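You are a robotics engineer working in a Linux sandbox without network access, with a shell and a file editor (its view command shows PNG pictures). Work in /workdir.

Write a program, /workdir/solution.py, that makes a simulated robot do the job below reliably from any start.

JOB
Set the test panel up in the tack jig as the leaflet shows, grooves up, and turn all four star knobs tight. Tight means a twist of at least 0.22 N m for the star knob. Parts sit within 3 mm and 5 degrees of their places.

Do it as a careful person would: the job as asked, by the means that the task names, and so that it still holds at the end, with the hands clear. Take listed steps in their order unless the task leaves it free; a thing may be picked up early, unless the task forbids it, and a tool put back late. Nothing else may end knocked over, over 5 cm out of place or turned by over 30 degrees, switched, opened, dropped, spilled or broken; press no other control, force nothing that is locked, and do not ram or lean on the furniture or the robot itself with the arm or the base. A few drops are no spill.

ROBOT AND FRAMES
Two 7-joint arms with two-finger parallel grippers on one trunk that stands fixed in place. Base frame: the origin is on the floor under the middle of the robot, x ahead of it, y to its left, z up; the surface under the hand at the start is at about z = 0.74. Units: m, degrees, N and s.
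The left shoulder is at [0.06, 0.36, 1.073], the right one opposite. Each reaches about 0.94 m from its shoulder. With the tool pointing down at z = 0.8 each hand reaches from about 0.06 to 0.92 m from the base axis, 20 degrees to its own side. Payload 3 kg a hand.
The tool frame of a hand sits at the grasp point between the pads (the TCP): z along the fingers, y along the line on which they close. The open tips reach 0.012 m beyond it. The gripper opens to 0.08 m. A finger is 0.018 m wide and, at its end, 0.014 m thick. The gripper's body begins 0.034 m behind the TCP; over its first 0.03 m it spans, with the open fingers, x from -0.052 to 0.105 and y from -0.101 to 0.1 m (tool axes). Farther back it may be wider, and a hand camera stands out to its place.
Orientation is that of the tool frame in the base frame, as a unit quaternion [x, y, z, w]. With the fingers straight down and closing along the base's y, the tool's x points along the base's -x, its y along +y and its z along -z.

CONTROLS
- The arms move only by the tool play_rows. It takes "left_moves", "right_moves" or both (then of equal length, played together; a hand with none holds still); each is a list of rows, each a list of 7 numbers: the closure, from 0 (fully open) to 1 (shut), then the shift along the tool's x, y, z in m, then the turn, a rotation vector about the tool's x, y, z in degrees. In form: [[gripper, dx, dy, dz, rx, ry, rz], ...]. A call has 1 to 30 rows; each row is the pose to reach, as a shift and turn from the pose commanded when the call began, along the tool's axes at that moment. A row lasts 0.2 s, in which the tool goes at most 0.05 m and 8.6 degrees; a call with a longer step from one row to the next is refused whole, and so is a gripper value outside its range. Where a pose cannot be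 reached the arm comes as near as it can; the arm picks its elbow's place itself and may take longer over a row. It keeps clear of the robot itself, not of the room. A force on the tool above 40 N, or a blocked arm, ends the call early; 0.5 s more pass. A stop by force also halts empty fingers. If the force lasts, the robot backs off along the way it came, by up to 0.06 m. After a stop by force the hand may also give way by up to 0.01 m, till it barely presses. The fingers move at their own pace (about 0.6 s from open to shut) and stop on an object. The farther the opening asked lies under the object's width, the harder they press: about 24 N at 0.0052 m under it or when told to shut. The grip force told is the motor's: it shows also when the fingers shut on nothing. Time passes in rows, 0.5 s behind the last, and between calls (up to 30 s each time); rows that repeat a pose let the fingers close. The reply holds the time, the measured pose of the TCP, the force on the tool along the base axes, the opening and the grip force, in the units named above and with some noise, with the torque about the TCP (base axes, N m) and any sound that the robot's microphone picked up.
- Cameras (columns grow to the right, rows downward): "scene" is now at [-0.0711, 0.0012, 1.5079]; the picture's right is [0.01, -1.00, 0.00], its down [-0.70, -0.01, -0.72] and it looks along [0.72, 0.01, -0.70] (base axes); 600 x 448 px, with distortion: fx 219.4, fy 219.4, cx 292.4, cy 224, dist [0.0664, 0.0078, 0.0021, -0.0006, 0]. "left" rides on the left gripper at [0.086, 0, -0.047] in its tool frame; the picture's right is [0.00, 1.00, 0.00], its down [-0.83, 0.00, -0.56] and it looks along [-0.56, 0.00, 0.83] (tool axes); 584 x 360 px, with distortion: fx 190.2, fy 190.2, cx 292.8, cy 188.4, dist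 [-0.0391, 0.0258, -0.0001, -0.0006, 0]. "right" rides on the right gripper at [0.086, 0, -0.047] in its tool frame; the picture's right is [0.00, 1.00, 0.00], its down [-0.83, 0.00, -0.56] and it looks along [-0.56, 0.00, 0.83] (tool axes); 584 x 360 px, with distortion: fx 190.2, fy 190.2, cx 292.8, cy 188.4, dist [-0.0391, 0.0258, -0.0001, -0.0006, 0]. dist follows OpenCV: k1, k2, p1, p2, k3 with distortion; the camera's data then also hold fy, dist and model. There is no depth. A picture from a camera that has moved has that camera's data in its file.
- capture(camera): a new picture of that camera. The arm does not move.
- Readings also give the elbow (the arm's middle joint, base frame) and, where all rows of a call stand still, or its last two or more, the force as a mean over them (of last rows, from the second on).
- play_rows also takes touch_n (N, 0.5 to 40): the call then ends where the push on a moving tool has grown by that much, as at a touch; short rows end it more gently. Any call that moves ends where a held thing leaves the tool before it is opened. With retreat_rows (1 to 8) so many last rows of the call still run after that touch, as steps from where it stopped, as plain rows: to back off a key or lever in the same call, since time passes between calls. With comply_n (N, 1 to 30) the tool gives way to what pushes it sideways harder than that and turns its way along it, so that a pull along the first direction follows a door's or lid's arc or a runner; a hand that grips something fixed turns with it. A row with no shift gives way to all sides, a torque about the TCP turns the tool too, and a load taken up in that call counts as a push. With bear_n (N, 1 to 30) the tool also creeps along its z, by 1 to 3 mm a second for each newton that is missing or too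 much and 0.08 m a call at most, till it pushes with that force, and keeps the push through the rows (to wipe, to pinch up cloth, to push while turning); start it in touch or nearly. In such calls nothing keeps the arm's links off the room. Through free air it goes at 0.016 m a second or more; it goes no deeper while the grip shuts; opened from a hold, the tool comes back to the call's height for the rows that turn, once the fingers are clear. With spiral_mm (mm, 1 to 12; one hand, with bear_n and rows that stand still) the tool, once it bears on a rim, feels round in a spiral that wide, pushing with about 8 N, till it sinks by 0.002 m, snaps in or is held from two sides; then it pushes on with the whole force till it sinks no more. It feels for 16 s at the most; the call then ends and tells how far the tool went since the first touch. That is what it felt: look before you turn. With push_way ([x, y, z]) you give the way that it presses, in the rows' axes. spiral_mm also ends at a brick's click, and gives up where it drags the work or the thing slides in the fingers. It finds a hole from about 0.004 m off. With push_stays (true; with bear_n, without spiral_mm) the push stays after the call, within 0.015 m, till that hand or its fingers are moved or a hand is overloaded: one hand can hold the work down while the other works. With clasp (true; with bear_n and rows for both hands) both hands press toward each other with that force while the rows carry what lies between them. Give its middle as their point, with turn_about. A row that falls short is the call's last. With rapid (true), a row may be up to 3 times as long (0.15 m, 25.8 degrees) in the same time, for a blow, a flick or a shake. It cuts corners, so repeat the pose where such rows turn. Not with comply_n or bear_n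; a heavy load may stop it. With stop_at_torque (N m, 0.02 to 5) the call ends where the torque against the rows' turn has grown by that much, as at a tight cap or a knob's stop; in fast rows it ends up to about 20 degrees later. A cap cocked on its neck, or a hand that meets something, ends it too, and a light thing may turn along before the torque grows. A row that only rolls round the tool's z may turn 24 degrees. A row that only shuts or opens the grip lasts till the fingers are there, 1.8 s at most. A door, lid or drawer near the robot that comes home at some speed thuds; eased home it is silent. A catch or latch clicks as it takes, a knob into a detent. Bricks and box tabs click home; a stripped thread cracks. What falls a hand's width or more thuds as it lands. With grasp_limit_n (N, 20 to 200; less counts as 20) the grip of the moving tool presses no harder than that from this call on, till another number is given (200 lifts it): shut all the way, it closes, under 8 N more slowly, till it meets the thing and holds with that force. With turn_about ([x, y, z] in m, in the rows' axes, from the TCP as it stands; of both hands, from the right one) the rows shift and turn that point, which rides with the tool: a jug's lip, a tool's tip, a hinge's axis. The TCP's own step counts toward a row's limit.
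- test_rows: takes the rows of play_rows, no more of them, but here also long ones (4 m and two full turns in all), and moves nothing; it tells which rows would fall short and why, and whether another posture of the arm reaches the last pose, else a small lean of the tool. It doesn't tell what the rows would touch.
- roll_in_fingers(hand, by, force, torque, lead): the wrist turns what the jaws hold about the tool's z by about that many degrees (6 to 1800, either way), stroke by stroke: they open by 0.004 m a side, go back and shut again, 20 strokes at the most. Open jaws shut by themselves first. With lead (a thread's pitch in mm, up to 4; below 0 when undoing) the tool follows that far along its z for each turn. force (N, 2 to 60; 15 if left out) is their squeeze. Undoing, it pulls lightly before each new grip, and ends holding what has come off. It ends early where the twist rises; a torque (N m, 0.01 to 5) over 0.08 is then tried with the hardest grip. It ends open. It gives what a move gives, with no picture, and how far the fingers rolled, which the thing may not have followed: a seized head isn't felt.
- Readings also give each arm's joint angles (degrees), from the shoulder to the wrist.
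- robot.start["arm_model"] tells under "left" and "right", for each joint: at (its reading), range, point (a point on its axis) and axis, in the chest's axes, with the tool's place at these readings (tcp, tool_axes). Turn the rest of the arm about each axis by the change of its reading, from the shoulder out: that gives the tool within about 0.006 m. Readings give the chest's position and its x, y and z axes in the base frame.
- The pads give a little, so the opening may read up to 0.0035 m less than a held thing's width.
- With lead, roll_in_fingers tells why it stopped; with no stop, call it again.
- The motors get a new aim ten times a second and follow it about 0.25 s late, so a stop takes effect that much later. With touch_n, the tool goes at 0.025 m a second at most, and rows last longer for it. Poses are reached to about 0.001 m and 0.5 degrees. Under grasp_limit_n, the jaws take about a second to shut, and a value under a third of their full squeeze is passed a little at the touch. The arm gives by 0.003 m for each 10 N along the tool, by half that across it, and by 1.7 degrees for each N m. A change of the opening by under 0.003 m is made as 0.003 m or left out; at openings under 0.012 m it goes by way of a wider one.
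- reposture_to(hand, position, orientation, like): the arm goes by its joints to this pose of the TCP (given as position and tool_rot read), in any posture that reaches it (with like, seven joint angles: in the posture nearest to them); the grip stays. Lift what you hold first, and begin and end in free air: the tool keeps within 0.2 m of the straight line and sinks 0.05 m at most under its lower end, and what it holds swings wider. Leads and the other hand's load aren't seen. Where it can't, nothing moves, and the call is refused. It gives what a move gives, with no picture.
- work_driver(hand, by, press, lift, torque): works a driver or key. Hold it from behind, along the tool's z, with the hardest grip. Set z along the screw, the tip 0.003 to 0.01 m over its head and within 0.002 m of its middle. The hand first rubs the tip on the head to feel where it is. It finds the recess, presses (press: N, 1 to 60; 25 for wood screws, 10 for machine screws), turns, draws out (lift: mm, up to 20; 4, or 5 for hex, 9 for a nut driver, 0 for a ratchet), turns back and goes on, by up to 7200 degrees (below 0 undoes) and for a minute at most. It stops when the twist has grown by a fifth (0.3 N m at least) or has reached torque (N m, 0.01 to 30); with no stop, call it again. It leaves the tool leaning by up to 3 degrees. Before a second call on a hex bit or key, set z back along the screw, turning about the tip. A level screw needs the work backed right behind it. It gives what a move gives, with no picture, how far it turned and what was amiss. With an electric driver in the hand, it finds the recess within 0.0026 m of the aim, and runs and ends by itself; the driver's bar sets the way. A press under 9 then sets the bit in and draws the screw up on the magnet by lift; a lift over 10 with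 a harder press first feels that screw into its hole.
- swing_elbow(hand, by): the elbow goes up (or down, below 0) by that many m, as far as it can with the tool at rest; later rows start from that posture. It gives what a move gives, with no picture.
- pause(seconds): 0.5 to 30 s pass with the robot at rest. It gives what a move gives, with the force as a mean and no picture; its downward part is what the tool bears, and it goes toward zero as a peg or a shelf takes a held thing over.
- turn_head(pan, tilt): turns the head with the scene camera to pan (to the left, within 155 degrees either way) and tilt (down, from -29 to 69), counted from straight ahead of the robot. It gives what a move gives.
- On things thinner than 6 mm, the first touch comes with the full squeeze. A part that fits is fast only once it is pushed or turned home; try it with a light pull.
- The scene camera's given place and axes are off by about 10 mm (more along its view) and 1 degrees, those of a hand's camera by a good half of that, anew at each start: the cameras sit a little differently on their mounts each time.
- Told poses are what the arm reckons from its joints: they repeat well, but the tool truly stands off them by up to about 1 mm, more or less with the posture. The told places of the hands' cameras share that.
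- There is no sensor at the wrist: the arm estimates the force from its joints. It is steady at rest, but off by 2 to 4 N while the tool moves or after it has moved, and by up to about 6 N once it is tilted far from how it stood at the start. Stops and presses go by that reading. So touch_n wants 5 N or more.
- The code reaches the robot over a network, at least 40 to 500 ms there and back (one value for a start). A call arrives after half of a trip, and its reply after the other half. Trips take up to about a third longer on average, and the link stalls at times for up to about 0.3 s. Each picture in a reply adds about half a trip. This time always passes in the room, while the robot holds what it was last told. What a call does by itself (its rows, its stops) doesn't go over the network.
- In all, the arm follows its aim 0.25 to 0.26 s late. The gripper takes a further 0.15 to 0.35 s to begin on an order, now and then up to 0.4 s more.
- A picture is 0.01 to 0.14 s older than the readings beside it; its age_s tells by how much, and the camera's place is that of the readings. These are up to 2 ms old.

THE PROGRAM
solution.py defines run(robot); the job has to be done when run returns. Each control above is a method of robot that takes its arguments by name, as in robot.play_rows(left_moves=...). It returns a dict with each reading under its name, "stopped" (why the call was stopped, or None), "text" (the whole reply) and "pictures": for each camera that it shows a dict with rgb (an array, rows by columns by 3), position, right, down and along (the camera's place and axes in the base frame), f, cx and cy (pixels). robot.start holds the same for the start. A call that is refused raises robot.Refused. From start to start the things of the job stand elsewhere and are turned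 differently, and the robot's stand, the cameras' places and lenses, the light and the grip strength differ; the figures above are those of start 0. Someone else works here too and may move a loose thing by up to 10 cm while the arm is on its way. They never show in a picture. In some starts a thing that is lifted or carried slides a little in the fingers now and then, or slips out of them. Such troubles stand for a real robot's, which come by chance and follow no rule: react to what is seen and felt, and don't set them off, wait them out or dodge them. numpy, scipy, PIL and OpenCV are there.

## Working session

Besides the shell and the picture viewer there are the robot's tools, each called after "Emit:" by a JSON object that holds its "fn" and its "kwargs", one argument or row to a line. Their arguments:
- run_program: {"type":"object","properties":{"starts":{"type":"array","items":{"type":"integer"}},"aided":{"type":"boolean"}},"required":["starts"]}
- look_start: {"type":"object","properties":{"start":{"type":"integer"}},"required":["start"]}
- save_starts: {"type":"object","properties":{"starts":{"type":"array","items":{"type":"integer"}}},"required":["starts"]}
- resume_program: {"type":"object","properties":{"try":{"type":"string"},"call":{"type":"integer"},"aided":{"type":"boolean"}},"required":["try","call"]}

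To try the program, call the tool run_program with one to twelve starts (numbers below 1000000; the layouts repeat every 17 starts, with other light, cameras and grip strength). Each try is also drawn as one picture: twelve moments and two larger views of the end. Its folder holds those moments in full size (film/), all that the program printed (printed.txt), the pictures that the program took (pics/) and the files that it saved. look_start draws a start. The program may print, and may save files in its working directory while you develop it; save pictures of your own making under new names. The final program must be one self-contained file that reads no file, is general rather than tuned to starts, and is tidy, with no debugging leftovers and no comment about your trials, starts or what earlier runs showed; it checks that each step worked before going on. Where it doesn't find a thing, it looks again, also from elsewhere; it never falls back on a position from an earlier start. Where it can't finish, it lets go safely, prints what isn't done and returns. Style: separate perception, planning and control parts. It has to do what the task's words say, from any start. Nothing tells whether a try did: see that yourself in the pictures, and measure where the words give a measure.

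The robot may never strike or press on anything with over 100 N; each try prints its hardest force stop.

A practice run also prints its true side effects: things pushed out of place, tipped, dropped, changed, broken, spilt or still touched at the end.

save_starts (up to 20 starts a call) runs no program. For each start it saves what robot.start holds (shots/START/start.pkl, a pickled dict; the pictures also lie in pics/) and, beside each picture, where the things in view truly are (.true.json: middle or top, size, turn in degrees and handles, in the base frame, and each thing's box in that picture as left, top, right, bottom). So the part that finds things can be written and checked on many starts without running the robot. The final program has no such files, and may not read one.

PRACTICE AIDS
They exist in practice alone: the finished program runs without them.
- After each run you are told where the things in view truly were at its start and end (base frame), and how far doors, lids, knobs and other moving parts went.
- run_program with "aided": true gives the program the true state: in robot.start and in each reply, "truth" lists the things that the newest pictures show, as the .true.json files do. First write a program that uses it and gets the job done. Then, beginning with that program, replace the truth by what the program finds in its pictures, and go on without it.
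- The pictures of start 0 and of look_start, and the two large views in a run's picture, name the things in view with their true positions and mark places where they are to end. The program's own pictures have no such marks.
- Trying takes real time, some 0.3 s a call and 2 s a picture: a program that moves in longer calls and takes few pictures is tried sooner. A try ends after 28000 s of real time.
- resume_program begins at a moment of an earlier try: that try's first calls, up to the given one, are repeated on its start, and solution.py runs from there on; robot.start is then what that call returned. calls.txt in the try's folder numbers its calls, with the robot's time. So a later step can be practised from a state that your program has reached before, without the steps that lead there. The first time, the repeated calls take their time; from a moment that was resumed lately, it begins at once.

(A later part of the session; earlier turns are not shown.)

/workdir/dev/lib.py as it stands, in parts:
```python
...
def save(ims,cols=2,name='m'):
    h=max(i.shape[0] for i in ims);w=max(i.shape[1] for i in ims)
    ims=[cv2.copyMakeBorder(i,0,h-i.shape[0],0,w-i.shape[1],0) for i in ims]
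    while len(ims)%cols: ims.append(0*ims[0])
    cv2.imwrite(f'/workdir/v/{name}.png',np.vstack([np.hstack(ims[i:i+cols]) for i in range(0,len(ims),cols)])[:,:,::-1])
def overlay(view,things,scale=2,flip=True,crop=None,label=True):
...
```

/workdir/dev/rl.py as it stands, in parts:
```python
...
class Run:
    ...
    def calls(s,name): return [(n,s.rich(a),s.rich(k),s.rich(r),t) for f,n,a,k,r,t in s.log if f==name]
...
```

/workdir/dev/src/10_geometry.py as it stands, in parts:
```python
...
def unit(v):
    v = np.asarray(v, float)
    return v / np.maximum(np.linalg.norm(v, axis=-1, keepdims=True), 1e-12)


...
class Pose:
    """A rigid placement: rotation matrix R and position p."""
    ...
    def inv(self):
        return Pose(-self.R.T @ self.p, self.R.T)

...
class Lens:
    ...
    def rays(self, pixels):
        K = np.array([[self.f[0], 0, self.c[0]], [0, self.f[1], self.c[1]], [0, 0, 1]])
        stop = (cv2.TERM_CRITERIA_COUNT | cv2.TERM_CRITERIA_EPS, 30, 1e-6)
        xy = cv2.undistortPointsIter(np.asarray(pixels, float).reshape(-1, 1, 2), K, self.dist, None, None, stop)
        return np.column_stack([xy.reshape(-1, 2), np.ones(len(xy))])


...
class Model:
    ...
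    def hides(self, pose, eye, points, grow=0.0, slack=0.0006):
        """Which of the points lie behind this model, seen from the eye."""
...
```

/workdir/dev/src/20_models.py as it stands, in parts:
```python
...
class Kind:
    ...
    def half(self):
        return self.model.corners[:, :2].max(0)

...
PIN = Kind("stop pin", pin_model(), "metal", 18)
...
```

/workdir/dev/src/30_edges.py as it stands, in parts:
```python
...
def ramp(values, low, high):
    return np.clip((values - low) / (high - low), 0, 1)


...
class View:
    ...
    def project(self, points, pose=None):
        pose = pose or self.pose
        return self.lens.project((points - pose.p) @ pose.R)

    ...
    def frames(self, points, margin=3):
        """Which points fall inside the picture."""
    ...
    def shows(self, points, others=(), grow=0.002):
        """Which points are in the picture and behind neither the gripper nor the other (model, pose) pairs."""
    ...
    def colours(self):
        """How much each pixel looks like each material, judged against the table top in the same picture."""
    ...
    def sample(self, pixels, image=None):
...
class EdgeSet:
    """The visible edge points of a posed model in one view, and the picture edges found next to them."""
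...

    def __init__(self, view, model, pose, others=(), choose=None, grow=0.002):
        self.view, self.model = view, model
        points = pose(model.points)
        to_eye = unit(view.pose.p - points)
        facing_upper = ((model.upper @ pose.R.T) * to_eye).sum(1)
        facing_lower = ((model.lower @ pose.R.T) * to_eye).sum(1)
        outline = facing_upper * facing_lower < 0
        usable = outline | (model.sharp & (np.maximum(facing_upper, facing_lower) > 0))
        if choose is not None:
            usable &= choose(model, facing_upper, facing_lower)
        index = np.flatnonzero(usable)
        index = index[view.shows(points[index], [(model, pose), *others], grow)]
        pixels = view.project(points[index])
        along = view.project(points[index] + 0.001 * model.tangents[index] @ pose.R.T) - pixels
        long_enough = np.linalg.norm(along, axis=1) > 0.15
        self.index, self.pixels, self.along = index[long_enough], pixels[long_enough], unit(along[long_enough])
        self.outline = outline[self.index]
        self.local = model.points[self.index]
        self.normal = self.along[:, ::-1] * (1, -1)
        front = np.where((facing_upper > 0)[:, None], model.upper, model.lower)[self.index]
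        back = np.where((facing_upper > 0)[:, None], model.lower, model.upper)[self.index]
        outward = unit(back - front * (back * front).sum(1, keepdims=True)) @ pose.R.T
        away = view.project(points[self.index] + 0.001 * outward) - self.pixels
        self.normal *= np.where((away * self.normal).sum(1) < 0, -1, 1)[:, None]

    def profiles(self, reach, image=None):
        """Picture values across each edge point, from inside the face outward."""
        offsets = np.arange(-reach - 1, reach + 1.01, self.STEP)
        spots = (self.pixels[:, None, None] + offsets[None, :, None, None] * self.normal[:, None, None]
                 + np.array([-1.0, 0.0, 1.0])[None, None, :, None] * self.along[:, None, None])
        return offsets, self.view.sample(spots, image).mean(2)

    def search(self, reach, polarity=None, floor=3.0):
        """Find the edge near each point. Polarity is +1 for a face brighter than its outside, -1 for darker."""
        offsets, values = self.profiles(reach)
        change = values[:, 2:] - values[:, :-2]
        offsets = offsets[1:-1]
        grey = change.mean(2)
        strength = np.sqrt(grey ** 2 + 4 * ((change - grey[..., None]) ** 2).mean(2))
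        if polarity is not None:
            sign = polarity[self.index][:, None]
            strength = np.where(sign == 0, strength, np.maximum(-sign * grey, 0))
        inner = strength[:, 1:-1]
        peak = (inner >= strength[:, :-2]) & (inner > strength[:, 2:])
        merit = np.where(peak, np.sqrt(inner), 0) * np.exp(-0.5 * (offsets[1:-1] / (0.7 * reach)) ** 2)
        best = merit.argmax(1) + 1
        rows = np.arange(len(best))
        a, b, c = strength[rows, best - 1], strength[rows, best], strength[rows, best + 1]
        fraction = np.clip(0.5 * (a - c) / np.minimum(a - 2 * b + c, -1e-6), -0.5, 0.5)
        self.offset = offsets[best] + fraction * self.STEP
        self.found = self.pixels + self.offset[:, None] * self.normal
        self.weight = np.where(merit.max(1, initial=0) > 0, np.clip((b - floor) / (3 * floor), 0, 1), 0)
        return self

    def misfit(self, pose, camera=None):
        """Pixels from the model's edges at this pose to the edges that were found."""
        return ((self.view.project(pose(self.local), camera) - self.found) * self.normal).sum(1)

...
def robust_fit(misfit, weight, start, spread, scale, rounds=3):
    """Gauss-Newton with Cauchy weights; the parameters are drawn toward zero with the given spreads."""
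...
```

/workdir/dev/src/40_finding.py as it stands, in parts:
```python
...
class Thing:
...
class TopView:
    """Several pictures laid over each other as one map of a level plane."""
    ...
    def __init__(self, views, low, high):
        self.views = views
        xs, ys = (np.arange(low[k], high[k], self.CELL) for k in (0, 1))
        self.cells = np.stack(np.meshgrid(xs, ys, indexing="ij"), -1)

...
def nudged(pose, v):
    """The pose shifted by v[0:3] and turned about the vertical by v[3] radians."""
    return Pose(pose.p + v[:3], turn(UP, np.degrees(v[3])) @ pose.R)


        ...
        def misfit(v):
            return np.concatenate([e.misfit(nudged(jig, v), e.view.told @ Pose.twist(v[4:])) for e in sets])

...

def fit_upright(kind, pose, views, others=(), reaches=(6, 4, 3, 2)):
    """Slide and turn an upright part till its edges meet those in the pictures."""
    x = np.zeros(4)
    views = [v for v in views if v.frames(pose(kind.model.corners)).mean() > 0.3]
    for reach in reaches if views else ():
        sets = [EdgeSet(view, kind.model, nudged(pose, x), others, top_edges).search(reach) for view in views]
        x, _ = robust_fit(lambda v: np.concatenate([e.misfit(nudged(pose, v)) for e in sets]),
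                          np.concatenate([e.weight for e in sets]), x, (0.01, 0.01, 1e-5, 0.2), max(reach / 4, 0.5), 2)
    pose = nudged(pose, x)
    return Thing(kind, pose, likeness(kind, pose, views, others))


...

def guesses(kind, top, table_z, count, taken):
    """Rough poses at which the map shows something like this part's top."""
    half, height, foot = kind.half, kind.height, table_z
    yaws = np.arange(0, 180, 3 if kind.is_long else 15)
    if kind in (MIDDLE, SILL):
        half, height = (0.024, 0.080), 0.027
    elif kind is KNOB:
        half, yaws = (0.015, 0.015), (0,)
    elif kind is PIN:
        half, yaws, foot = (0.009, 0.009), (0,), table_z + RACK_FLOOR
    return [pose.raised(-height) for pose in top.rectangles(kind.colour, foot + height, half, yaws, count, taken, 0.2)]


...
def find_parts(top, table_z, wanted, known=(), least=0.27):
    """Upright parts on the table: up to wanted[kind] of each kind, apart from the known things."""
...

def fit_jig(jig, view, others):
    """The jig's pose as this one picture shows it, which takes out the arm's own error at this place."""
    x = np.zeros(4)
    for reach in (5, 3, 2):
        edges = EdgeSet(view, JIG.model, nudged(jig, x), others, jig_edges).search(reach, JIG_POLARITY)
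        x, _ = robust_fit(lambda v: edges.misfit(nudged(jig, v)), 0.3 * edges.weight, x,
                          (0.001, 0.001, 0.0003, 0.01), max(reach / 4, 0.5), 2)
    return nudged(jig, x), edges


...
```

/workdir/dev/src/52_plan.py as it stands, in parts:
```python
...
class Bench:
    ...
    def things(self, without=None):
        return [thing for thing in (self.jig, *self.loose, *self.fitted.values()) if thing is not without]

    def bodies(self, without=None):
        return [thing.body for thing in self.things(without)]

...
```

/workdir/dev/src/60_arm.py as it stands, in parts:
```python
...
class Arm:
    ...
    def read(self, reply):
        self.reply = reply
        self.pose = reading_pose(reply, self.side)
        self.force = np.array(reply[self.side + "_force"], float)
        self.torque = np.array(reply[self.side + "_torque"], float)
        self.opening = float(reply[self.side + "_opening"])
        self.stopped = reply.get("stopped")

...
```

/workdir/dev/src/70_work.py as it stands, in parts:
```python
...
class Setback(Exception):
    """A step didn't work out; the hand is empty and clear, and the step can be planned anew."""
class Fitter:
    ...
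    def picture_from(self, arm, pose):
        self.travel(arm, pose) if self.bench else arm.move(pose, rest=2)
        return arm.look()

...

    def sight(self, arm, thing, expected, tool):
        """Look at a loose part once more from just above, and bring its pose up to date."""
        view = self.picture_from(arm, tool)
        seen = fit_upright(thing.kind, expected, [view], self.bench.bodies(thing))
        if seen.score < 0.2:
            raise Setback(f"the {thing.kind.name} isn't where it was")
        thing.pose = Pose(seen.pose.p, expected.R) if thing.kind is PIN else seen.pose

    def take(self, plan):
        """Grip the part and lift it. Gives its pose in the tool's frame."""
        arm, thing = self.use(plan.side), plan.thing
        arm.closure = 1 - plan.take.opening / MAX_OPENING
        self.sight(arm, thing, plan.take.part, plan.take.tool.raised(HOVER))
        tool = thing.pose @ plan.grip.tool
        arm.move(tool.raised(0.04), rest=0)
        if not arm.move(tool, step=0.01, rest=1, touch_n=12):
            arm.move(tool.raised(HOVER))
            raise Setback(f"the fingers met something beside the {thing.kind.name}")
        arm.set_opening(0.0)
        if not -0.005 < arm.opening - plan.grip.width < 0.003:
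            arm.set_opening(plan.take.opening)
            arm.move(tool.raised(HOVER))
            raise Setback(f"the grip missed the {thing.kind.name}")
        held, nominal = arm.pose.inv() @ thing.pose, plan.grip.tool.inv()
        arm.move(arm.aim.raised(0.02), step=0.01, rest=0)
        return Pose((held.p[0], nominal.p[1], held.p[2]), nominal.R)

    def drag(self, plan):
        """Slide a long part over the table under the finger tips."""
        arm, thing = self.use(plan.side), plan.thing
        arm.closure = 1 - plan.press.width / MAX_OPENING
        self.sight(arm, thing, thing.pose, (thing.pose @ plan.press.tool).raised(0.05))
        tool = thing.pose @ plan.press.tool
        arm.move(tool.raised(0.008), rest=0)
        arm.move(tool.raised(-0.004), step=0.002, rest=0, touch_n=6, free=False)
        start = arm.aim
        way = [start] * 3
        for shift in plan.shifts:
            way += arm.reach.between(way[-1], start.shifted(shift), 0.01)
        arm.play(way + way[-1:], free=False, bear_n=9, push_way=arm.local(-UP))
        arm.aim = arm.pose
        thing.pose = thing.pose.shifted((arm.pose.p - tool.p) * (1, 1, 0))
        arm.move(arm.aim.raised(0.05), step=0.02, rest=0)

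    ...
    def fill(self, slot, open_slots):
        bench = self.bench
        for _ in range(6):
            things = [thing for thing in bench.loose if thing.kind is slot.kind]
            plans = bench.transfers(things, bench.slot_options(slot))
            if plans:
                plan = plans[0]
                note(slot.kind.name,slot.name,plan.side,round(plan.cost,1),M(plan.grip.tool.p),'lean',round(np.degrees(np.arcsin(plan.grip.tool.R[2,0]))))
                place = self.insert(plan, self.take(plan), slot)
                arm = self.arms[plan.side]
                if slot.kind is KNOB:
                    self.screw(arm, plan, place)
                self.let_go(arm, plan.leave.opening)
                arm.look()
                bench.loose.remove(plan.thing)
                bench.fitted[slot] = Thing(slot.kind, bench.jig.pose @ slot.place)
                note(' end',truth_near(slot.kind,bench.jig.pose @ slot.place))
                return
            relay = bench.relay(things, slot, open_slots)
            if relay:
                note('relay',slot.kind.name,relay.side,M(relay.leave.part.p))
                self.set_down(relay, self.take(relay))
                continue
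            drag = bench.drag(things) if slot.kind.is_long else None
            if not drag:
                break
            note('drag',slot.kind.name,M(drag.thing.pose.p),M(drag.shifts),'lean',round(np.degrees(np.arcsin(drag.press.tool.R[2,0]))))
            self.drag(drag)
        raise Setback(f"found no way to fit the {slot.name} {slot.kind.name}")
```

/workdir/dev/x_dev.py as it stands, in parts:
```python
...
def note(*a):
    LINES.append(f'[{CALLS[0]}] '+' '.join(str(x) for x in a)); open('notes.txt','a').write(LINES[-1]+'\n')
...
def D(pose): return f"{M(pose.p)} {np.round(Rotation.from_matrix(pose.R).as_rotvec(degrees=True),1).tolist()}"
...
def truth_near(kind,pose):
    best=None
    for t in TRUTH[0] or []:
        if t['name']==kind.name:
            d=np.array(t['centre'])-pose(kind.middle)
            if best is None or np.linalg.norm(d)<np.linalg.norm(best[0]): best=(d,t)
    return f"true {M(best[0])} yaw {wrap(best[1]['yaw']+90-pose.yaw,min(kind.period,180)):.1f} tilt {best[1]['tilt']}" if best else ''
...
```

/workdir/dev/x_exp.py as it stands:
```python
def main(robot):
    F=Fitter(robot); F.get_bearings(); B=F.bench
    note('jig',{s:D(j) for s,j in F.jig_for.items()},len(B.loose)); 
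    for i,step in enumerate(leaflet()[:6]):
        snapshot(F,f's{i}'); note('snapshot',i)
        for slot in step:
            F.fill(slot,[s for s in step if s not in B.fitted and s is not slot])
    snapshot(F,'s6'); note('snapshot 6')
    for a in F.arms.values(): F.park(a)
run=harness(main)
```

View /workdir/v/m.png

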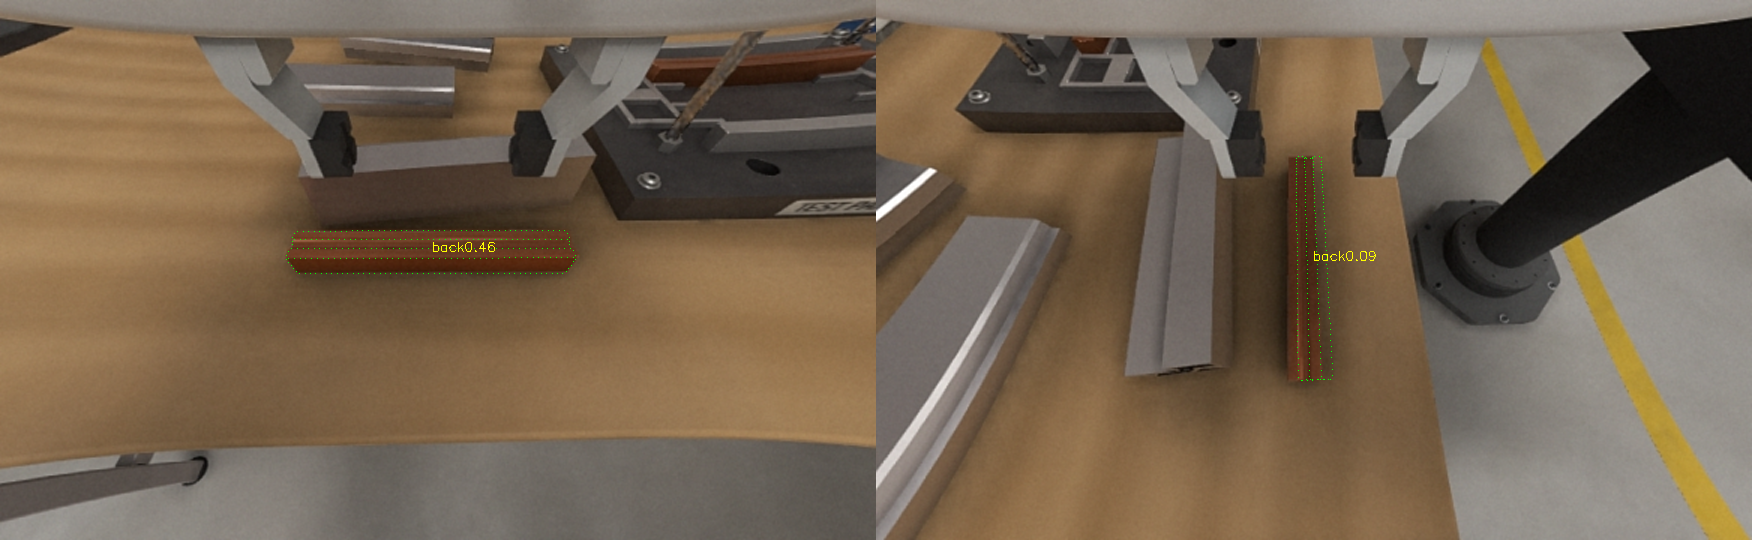

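```bash
cd /workdir/dev; python - <<'EOF'
p='src/30_edges.py'; s=open(p).read()
s=s.replace('''        self.normal *= np.where((away * self.normal).sum(1) < 0, -1, 1)[:, None]
''','''        self.normal *= np.where((away * self.normal).sum(1) < 0, -1, 1)[:, None]
        if rim_only and len(self.index):
            beside = view.pose(unit(view.lens.rays(self.pixels + 2 * self.normal)) * 2.0)
            rim = ~model.hides(pose, view.pose.p, beside) | (model.tags[self.index] == "hole")
            self.index, self.pixels, self.along, self.normal, self.local = (
                values[rim] for values in (self.index, self.pixels, self.along, self.normal, self.local))
''')
s=s.replace("def __init__(self, view, model, pose, others=(), choose=None, grow=0.002):","def __init__(self, view, model, pose, others=(), choose=None, rim_only=False):")
s=s.replace("[(model, pose), *others], grow)]","[(model, pose), *others])]")
s=s.replace("        self.outline = outline[self.index]\n","")
a=s.index('    def search(self'); b=s.index('    def misfit(self')
s=s[:a]+'''    def search(self, reach, polarity=None, floor=3.0):
        """Find the edge near each point. Polarity is +1 for a face brighter than its outside, -1 for darker."""
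        offsets, values = self.profiles(reach)
        change = values[:, 2:] - values[:, :-2]
        grey = change.mean(2)
        strength = np.sqrt(grey ** 2 + 4 * ((change - grey[..., None]) ** 2).mean(2))
        if polarity is not None:
            sign = polarity[self.index][:, None]
            strength = np.where(sign == 0, strength, np.maximum(-sign * grey, 0))
        return self._take_peaks(offsets[1:-1], strength, reach, floor)

    def search_colour(self, reach, colour):
        """Find, near each point, where this colour ends."""
        offsets, values = self.profiles(reach + 1, self.view.colours[colour])
        return self._take_peaks(offsets[3:-3], np.maximum(values[:, :-6] - values[:, 6:], 0), reach, 0.15)

    def _take_peaks(self, offsets, strength, reach, floor):
'''+s[s.index('        inner = strength[:, 1:-1]'):]
open(p,'w').write(s)

p='src/40_finding.py'; s=open(p).read()
a=s.index('def fit_upright('); b=s.index('def guesses(')
s=s[:a]+'''def telling_edges(kind, pose, view, others):
    """Bright metal mirrors the table in its sides, so only its top shows well; other parts show by their outline."""
    if kind.colour == "metal":
        return EdgeSet(view, kind.model, pose, others, top_edges)
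    return EdgeSet(view, kind.model, pose, others, rim_only=True)


def fit_upright(kind, pose, views, others=()):
    """Slide and turn an upright part till its edges meet those in the pictures."""
    x = np.zeros(4)
    views = [v for v in views if v.frames(pose(kind.model.corners)).mean() > 0.3]
    for reach, by_colour in ((9, True), (5, True), (3, False), (2, False)) if views else ():
        sets = [telling_edges(kind, nudged(pose, x), view, others) for view in views]
        sets = [e.search_colour(reach, kind.colour) if by_colour else e.search(reach) for e in sets]
        x, _ = robust_fit(lambda v: np.concatenate([e.misfit(nudged(pose, v)) for e in sets]),
                          np.concatenate([e.weight for e in sets]), x, (0.01, 0.01, 1e-5, 0.2), max(reach / 4, 0.5), 2)
    pose = nudged(pose, x)
    return Thing(kind, pose, likeness(kind, pose, views, others))


def top_points(kind, pose):
    points, normals = kind.model.skin
    return pose(points[(normals @ pose.R.T)[:, 2] > 0.8])


def likeness(kind, pose, views, others=()):
    """From 0 to 1: how well the pictures show this part at this pose, by its colour and its edges."""
    tops = top_points(kind, pose)
    fills, edges = [], []
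    for view in views:
        seen = view.shows(tops, [(kind.model, pose), *others])
        if seen.mean() > 0.25:
            fills.append(view.sample(view.project(tops[seen]), view.colours[kind.colour]))
            e = telling_edges(kind, pose, view, others).search(2.5, floor=3.0)
            edges.append(e.weight * np.exp(-0.5 * (e.offset / 0.9) ** 2))
    if not edges or not len(np.concatenate(edges)):
        return 0.0
    return float(ramp(np.concatenate(fills).mean(), 0.2, 0.8) * np.concatenate(edges).mean())


def is_gone(thing, view, others):
    """Whether the picture plainly shows bare table where the thing should be."""
    tops = top_points(thing.kind, thing.pose)
    seen = view.shows(tops, [thing.body, *others]) & (np.linalg.norm(tops - view.pose.p, axis=1) < 0.35)
    return seen.mean() > 0.5 and view.sample(view.project(tops[seen]), view.colours["table"]).mean() > 0.45


'''+s[b:]
s=s.replace('''def fit_jig(''','''def find_again(thing, views, table_z, known, radius=0.13):
    """A part that is no longer quite where it was: the nearest one of its kind that isn't known yet, or None."""
    size = radius + thing.kind.half.max()
    found = find_parts(TopView(views, thing.pose.p - size, thing.pose.p + size), table_z, {thing.kind: 1}, known)
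    return found[0] if found else None


def fit_jig(''')
open(p,'w').write(s)

p='src/70_work.py'; s=open(p).read()
a=s.index('    def sight(self'); b=s.index('    def take(self')
s=s[:a]+'''    def sight(self, arm, thing, expected, tool):
        """Look at a loose part from just above and bring it and its neighbours up to date; a change is a setback."""
        bench, view = self.bench, self.picture_from(arm, tool)
        seen = fit_upright(thing.kind, expected, [view], bench.bodies(thing))
        note(' sight',round(seen.score,2),D(expected.inv()@seen.pose),truth_near(thing.kind,seen.pose))
        strayed = [other for other in bench.loose if other is not thing and is_gone(other, view, bench.bodies(other))]
        if seen.score > 0.3:
            thing.pose = Pose(seen.pose.p, expected.R) if thing.kind is PIN else seen.pose
        else:
            strayed.append(thing)
        for other in strayed:
            bench.loose.remove(other)
        for other in strayed:
            again = find_again(other, [view], bench.table_z, bench.things())
            bench.loose += [again] if again else []
        if strayed or np.linalg.norm(thing.pose(thing.kind.model.corners) - expected(thing.kind.model.corners), axis=1).max() > 0.004:
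            raise Setback(f"the {(strayed or [thing])[0].kind.name} isn't where it was")

'''+s[b:]
s=s.replace('''        for _ in range(6):
            things''','''        for _ in range(8):
          try:
            things''')
s=s.replace('''            self.drag(drag)
''','''            self.drag(drag)
          except Setback as e:
            note('setback',e)
''')
s=s.replace("touch_n=6, free=False)\n        return arm.pose","touch_n=7, free=False)\n        return arm.pose")
open(p,'w').write(s)
EOF
python t_find.py; python build.py x_dev.py x_exp.py
```

```text
start 1 jig [0.75  0.043 0.76 ] 0 0.4
20 9.6
 clamp  0.88 clamp  0.86 backin 0.69 backin 0.54 sill p 0.75 middle 0.66 sill p 0.62 star k 0.74 star k 0.70 star k 0.69 star k 0.63 run-of 0.87 run-of 0.84 run-of 0.80 run-of 0.68 stop p 0.66 stop p 0.64 stop p 0.63 stop p 0.61 pin ra 0.83
start 2 jig [0.755 0.048 0.76 ] 0 0.4
20 8.2
 clamp  0.90 clamp  0.82 backin 0.75 backin 0.58 sill p 0.84 middle 0.83 sill p 0.39! star k 0.71 star k 0.66 star k 0.64 star k 0.38 run-of 0.86 run-of 0.76 run-of 0.71 run-of 0.65 stop p 0.69 stop p 0.68 stop p 0.67 stop p 0.65 pin ra 0.77
start 6 jig [0.753 0.053 0.76 ] 0 0.4
20 8.7
 clamp  0.92 clamp  0.89 backin 0.78 backin 0.74 sill p 0.89 middle 0.88 sill p 0.70 star k 0.77 star k 0.77 star k 0.73 star k 0.66 run-of 0.88 run-of 0.88 run-of 0.83 run-of 0.74 stop p 0.72 stop p 0.67 stop p 0.66 stop p 0.65 pin ra 0.73
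start 7 jig [0.755 0.045 0.76 ] 3 0.4
20 8.5
 clamp  0.91 clamp  0.88 backin 0.78 backin 0.77 sill p 0.90 middle 0.85 sill p 0.84 star k 0.76 star k 0.76 star k 0.75 star k 0.63 run-of 0.96 run-of 0.88 run-of 0.87 run-of 0.84 stop p 0.71 stop p 0.71 stop p 0.69 stop p 0.69 pin ra 0.82
start 9 jig [0.755 0.043 0.76 ] 0 0.3
20 8.5
 clamp  0.86 clamp  0.82 backin 0.72 backin 0.63 sill p 0.78 middle 0.77 sill p 0.44 star k 0.73 star k 0.69 star k 0.66 star k 0.64 run-of 0.90 run-of 0.80 run-of 0.79 run-of 0.77 stop p 0.68 stop p 0.68 stop p 0.67 stop p 0.67 pin ra 0.67
start 13 jig [0.748 0.053 0.76 ] 0 0.3
20 8.5
 clamp  0.86 clamp  0.82 backin 0.79 backin 0.79 sill p 0.86 middle 0.83 sill p 0.68 star k 0.71 star k 0.70 star k 0.70 star k 0.63 run-of 0.93 run-of 0.91 run-of 0.85 run-of 0.73 stop p 0.71 stop p 0.70 stop p 0.70 stop p 0.66 pin ra 0.68
```

Emit:
{"fn": "run_program", "kwargs": {
  "starts": [0],
  "aided": true
}}

```text
start 0: the program ran to its end; ended at 436 s after 197 calls; force stops 0; side effects: none; picture: runs/009_start0/film.png
truly, at the start (base frame, m): stop pin middle [0.743, -0.17, 0.77], turned -82.0 degrees; stop pin middle [0.75, -0.221, 0.77], turned -82.0 degrees; stop pin middle [0.758, -0.273, 0.77], turned -82.0 degrees; stop pin middle [0.765, -0.324, 0.77], turned -82.0 degrees; backing bar middle [0.571, 0.332, 0.747], turned -81.0 degrees; sill plank middle [0.893, 0.319, 0.759], turned -104.0 degrees; clamp bar middle [0.82, -0.27, 0.746], turned -93.0 degrees; backing bar middle [0.618, 0.307, 0.747], turned -91.0 degrees; sill plank middle [0.677, 0.298, 0.759], turned 96.0 degrees; clamp bar middle [0.927, -0.268, 0.746], turned -84.0 degrees; middle plank middle [0.797, 0.366, 0.751], turned -94.0 degrees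; run-off tab middle [0.591, -0.084, 0.758], turned -72.0 degrees; run-off tab middle [0.563, -0.179, 0.758], turned -92.0 degrees; run-off tab middle [0.587, -0.27, 0.758], turned -86.0 degrees; run-off tab middle [0.621, -0.331, 0.758], turned -94.0 degrees; star knob middle [0.642, -0.153, 0.753], turned -8.0 degrees
truly, at the end (base frame, m): stop pin middle [0.743, -0.17, 0.77], turned -82.0 degrees; stop pin middle [0.75, -0.221, 0.77], turned -82.0 degrees; stop pin middle [0.758, -0.273, 0.77], turned -82.0 degrees; stop pin middle [0.765, -0.324, 0.77], turned -82.0 degrees; sill plank middle [0.803, 0.05, 0.794], turned -90.0 degrees; clamp bar middle [0.82, -0.27, 0.746], turned -93.0 degrees; sill plank middle [0.708, 0.049, 0.794], turned 90.0 degrees; clamp bar middle [0.927, -0.268, 0.746], turned -84.0 degrees; middle plank middle [0.755, 0.05, 0.786], turned -90.0 degrees; run-off tab middle [0.777, 0.146, 0.778], turned -90.0 degrees; run-off tab middle [0.733, 0.146, 0.778], turned -90.0 degrees; run-off tab middle [0.777, -0.046, 0.778], turned 90.0 degrees; run-off tab middle [0.733, -0.046, 0.778], turned -90.0 degrees; star knob middle [0.642, -0.153, 0.753], turned -8.0 degrees; star knob middle [0.675, -0.208, 0.753], turned -1.0 degrees; star knob middle [0.645, -0.268, 0.753], turned 2.0 degrees
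Traceback (most recent call last):
  File "solution.py", line 1547, in run
    try: body(Spy(robot))
         ~~~~^^^^^^^^^^^^
  File "solution.py", line 1559, in main
    F.fill(slot,[s for s in step if s not in B.fitted and s is not slot])
    ~~~~~~^^^^^^^^^^^^^^^^^^^^^^^^^^^^^^^^^^^^^^^^^^^^^^^^^^^^^^^^^^^^^^^
  File "solution.py", line 1464, in fill
    raise Setback(f"found no way to fit the {slot.name} {slot.kind.name}")
<run_path>.Setback: found no way to fit the far left stop pin
```

```bash
cd /workdir; cat runs/009_start0/notes.txt | cut -c1-200
```

```text
[34] jig {'left': '[755.4, 49.4, 760.7] [0.0, 0.0, 0.1]', 'right': '[755.7, 49.7, 759.4] [0.0, 0.0, -0.3]'} 20
[34] snapshot 0
[34] backing bar far left 0.6 [0.0, 0.7, 15.9] lean 10
[37]  sight 0.58 [-0.1, -0.1, 0.0] [0.0, 0.0, 0.1] true [-0.9, 0.6, -0.6] yaw -0.3 tilt 0
[44]  vision [0.5, -0.0, -0.1] [0.1, 0.0, -0.3] 0.86/158 jig [-0.4, 0.4, 0.2] [0.0, 0.0, 0.0] true [0.2, -0.1, 0.5] yaw -0.3 tilt 0 open 0.0179
[46]   lower 0 0 [0.2, 0.7, -0.9] [ 0.4 -0.5  0. ]
[49]  end true [-0.5, 0.5, -0.6] yaw 0.1 tilt 0
[49] drag backing bar [618.6, 306.6, 740.1] [[0.0, 0.0, 0.0], [-24.0, 0.2, 0.0]] lean 0
[51]  sight 0.7 [0.8, 0.4, 0.0] [0.0, 0.0, 0.1] true [-1.4, -0.0, -0.6] yaw -0.5 tilt 0
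[55] backing bar near left 0.1 [0.0, 0.7, 15.9] lean 10
[57]  sight 0.61 [1.4, 0.8, 0.0] [0.0, 0.0, -0.1] true [-0.2, 0.9, -0.6] yaw -0.4 tilt 0
[63]  vision [0.8, -0.3, -0.1] [0.0, 0.5, -0.1] 0.65/162 jig [0.1, -0.5, 0.3] [0.0, 0.0, 0.1] true [-0.4, 2.3, 0.0] yaw -0.1 tilt 0 open 0.0179
[65]   lower 0 0 [0.0, 0.3, -1.0] [-0.3 -0.3  1.4]
[68]  end true [0.5, 0.4, -0.6] yaw 0.1 tilt 0
[68] snapshot 1
[68] run-off tab far left left 0.1 [0.6, 0.0, 35.4] lean 10
[70]  sight 0.88 [1.7, -0.7, -0.0] [0.0, 0.0, 0.6] true [0.9, 0.4, -0.6] yaw 0.1 tilt 0
[76]  vision [-1.7, -0.1, -0.2] [-0.0, 1.1, -0.0] 0.73/85 jig [-1.1, -1.2, 0.0] [0.0, 0.0, -0.4] true [1.0, 1.5, 1.0] yaw 0.0 tilt 0 open 0.0296
[78]   lower 0 0 [0.5, 0.0, 3.9] [-0.4 -0.2  1.5]
[79]   spiral [-0.5, 2.2, -1.1] [ 1.3 -1.9  3.6]
[82]  end true [-0.7, 0.5, -0.6] yaw 0.1 tilt 0
[82] run-off tab near left left 0.0 [0.6, 0.0, 35.4] lean 10
[85]  sight 0.78 [-0.2, -0.2, 0.0] [0.0, 0.0, -0.0] true [-1.5, 0.6, -0.6] yaw -0.3 tilt 0
[91]  vision [-1.3, -0.4, 0.1] [0.2, 1.0, -0.1] 0.68/95 jig [0.6, 0.1, -0.2] [0.0, 0.0, -0.0] true [-1.5, 0.1, 0.2] yaw -0.3 tilt 0 open 0.0296
[93]   lower 0 0 [0.1, 0.2, -0.5] [0.2 0.  4.6]
[96]  end true [-0.7, 0.4, -0.6] yaw 0.1 tilt 0
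[96] run-off tab far right right 0.1 [0.6, 0.0, 35.4] lean 10
[99]  sight 0.81 [-0.7, 0.4, -0.0] [0.0, 0.0, 0.5] true [0.1, -0.1, -0.6] yaw 0.2 tilt 0
[106]  vision [-1.4, 0.1, 0.2] [0.0, 0.5, -0.0] 0.89/93 jig [0.1, 0.3, 0.1] [0.0, 0.0, 0.0] true [-0.4, 0.5, 0.9] yaw 0.4 tilt 0 open 0.0296
[108]   lower 0 0 [0.0, -0.0, 3.9] [-2.4 -0.1  0.8]
[109]   spiral [-1.6, -0.2, 1.0] [1.  0.5 2.9]
[112]  end true [-0.4, 0.5, -0.6] yaw 0.1 tilt 0
[112] run-off tab near right right 0.1 [0.6, 0.0, 35.4] lean 10
[115]  sight 0.78 [-0.1, -0.1, -0.0] [0.0, 0.0, 0.2] true [-0.2, 0.2, -0.6] yaw -0.4 tilt 0
[121]  vision [-0.8, 0.2, 0.1] [-0.0, -0.6, 0.0] 0.82/72 jig [0.1, 0.3, 0.0] [0.0, 0.0, 0.0] true [0.5, 0.3, -0.2] yaw 0.2 tilt 0 open 0.0296
[123]   lower 0 0 [0.3, -0.3, 0.5] [-1.8 -0.9  5.3]
[126]  end true [-0.4, 0.4, -0.6] yaw 0.1 tilt 0
[126] snapshot 2
[126] middle plank  left 0.1 [0.0, 0.8, 15.9] lean 10
[129]  sight 0.62 [0.5, 0.4, 0.0] [0.0, 0.0, -0.1] true [0.1, 0.7, -0.1] yaw -0.3 tilt 0
[135]  vision [0.8, -0.3, -1.1] [0.0, 0.2, -0.1] 0.85/230 jig [0.2, -0.6, 0.3] [0.0, 0.0, 0.0] true [-1.0, 1.8, 0.0] yaw 0.0 tilt 0 open 0.0538
[137]   lower 0 0 [-0.0, 0.1, -0.8] [-0.3  0.2  3.2]
[140]  end true [-0.5, 0.5, -0.1] yaw 0.1 tilt 0
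[140] snapshot 3
[140] sill plank near left 0.0 [14.0, 0.6, 37.4] lean 10
[142]  sight 0.77 [0.3, 0.2, 0.0] [0.0, 0.0, 0.0] true [-0.2, 0.6, -0.1] yaw 0.2 tilt 0
[148]  vision [0.5, -0.3, -0.5] [-0.0, 0.8, -0.1] 0.77/137 jig [0.2, -0.5, 0.3] [0.0, 0.0, 0.1] true [-0.7, 1.5, -0.2] yaw -0.3 tilt 0 open 0.0218
[150]   lower 0 0 [-1.3, 0.1, -0.8] [-0.1 -0.8  2.5]
[152]   slide [0.1, -0.0, -1.1] [-0.5  0.7  0.1]
[155]  end true [-0.0, -0.6, -0.1] yaw 0.1 tilt 0
[155] drag sill plank [893.1, 319.1, 740.1] [[-7.5, -29.0, 0.0], [-77.2, -11.1, 0.0]] lean 24
[157]  sight 0.85 [-0.9, -0.6, 0.0] [0.0, 0.0, 0.0] true [1.0, 0.3, -0.1] yaw 0.5 tilt 0
[161] sill plank far left 2.0 [14.0, 1.4, 38.5] lean 22
[164]  sight 0.73 [3.4, 3.3, 0.0] [0.0, 0.0, -1.4] true [-0.8, 0.1, -0.1] yaw -0.2 tilt 0
[164] setback the sill plank isn't where it was
[164] sill plank far left 2.5 [14.0, 11.0, 38.0] lean 16
[166]  sight 0.74 [0.0, -0.5, 0.0] [0.0, 0.0, -0.0] true [-0.7, 0.6, -0.1] yaw -0.1 tilt 0
[172]  vision [-0.9, -0.2, -0.6] [-0.3, 0.5, -0.1] 0.86/147 jig [-0.0, 0.2, 0.0] [0.0, 0.0, -0.0] true [0.6, 1.6, 0.1] yaw -0.2 tilt 0 open 0.0218
[174]   lower 0 0 [2.0, -0.2, -0.5] [-0.5 -0.4  0.2]
[176]   slide [0.7, -0.3, -0.5] [-0.9  0.1  1.3]
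[179]  end true [-0.0, 0.6, -0.1] yaw 0.1 tilt 0
[179] snapshot 4
[179] stop pin far left left 9.3 [-1.1, 0.0, 57.6] lean 24
[183]  sight 0.18 [0.8, 0.4, -0.0] [0.0, 0.0, 0.0] true [-0.6, 0.1, 0.4] yaw 8.3 tilt 0
[183] setback the stop pin isn't where it was
[183] stop pin far left left 7.4 [-1.8, 0.0, 54.8] lean 14
[185]  sight 0.0 [0.0, 0.0, 0.0] [0.0, 0.0, 0.0] true [66.9, -69.5, 0.4] yaw 8.0 tilt 0
[185] setback the stop pin isn't where it was
[185] stop pin far left left 9.3 [-1.1, 0.0, 57.6] lean 24
[187]  sight 0.08 [-0.5, -0.1, 0.0] [0.0, 0.0, 0.0] true [-0.9, -0.2, 0.4] yaw 8.2 tilt 0
[187] setback the stop pin isn't where it was
[187] stop pin far left left 7.4 [-1.8, 0.0, 54.8] lean 14
[189]  sight 0.0 [0.4, -0.9, 0.0] [0.0, 0.0, 0.0] true [67.6, -70.0, 0.4] yaw 8.0 tilt 0
[189] setback the stop pin isn't where it was
[189] stop pin far left left 9.3 [-1.1, 0.0, 57.6] lean 24
[191]  sight 0.07 [0.0, -0.6, 0.0] [0.0, 0.0, 0.0] true [-0.9, -0.3, 0.4] yaw 7.8 tilt 0
[191] setback the stop pin isn't where it was
[191] stop pin far left left 7.4 [-1.8, 0.0, 54.8] lean 14
[193]  sight 0.0 [-0.0, -0.0, -0.0] [0.0, 0.0, 0.0] true [67.1, -69.6, 0.4] yaw 8.0 tilt 0
[193] setback the stop pin isn't where it was
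[193] stop pin far left left 9.3 [-1.1, 0.0, 57.6] lean 24
[195]  sight 0.07 [-0.1, -0.5, -0.0] [0.0, 0.0, -0.0] true [-0.9, 0.1, 0.4] yaw 8.1 tilt 0
[195] setback the stop pin isn't where it was
[195] stop pin far left left 7.4 [-1.8, 0.0, 54.8] lean 14
[197]  sight 0.0 [0.9, -0.9, 0.0] [0.0, 0.0, -0.0] true [68.1, -69.7, 0.4] yaw 8.0 tilt 0
[197] setback the stop pin isn't where it was
[197] Traceback (most recent call last):
  File "solution.py", line 1547, in run
    try: body(Spy(robot))
         ~~~~^^^^^^^^^^^^
  File "solution.py", line 1559, in main
    F.fill(slot,[s for s in step if s not in B.fitted and s is not slot])
    ~~~~~~^^^^^^^^^^^^^^^^^^^^^^^^^^^^^^^^^^^^^^^^^^^^^^^^^^^^^^^^^^^^^^^
  File "solution.py", line 1464, in fill
    raise Setback(f"found no way to fit the {slot.name} {slot.kind.name}")
<run_path>.Setback: found no way to fit the far left stop pin
```

```bash
cd /workdir/dev; python - <<'EOF'
from rl import *
R=Run('009'); ims=[]
cs=R.calls('fit_upright')
for n,a,k,r,t in [c for c in cs if c[0] in(183,185)]:
    print(n,D(a[1]),D(r.pose),r.score)
    v=a[2][0]; ims.append(overlay(v,[r],1.5))
    ims.append(cv2.resize((np.dstack([v.colours['metal'],v.colours['yellow'],v.colours['black']])*255).astype(np.uint8)[::-1,::-1],None,fx=1.5,fy=1.5))
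save(ims)
EOF
```

```text
183 [744.4, -170.3, 744.1] [0.0, 0.0, 143.7] [743.6, -170.1, 744.1] [0.0, 0.0, 143.7] 0.1805851681131593
185 [676.1, -100.5, 744.1] [-0.0, -0.0, -144.0] [676.1, -100.5, 744.1] [-0.0, -0.0, -144.0] 0.0
```

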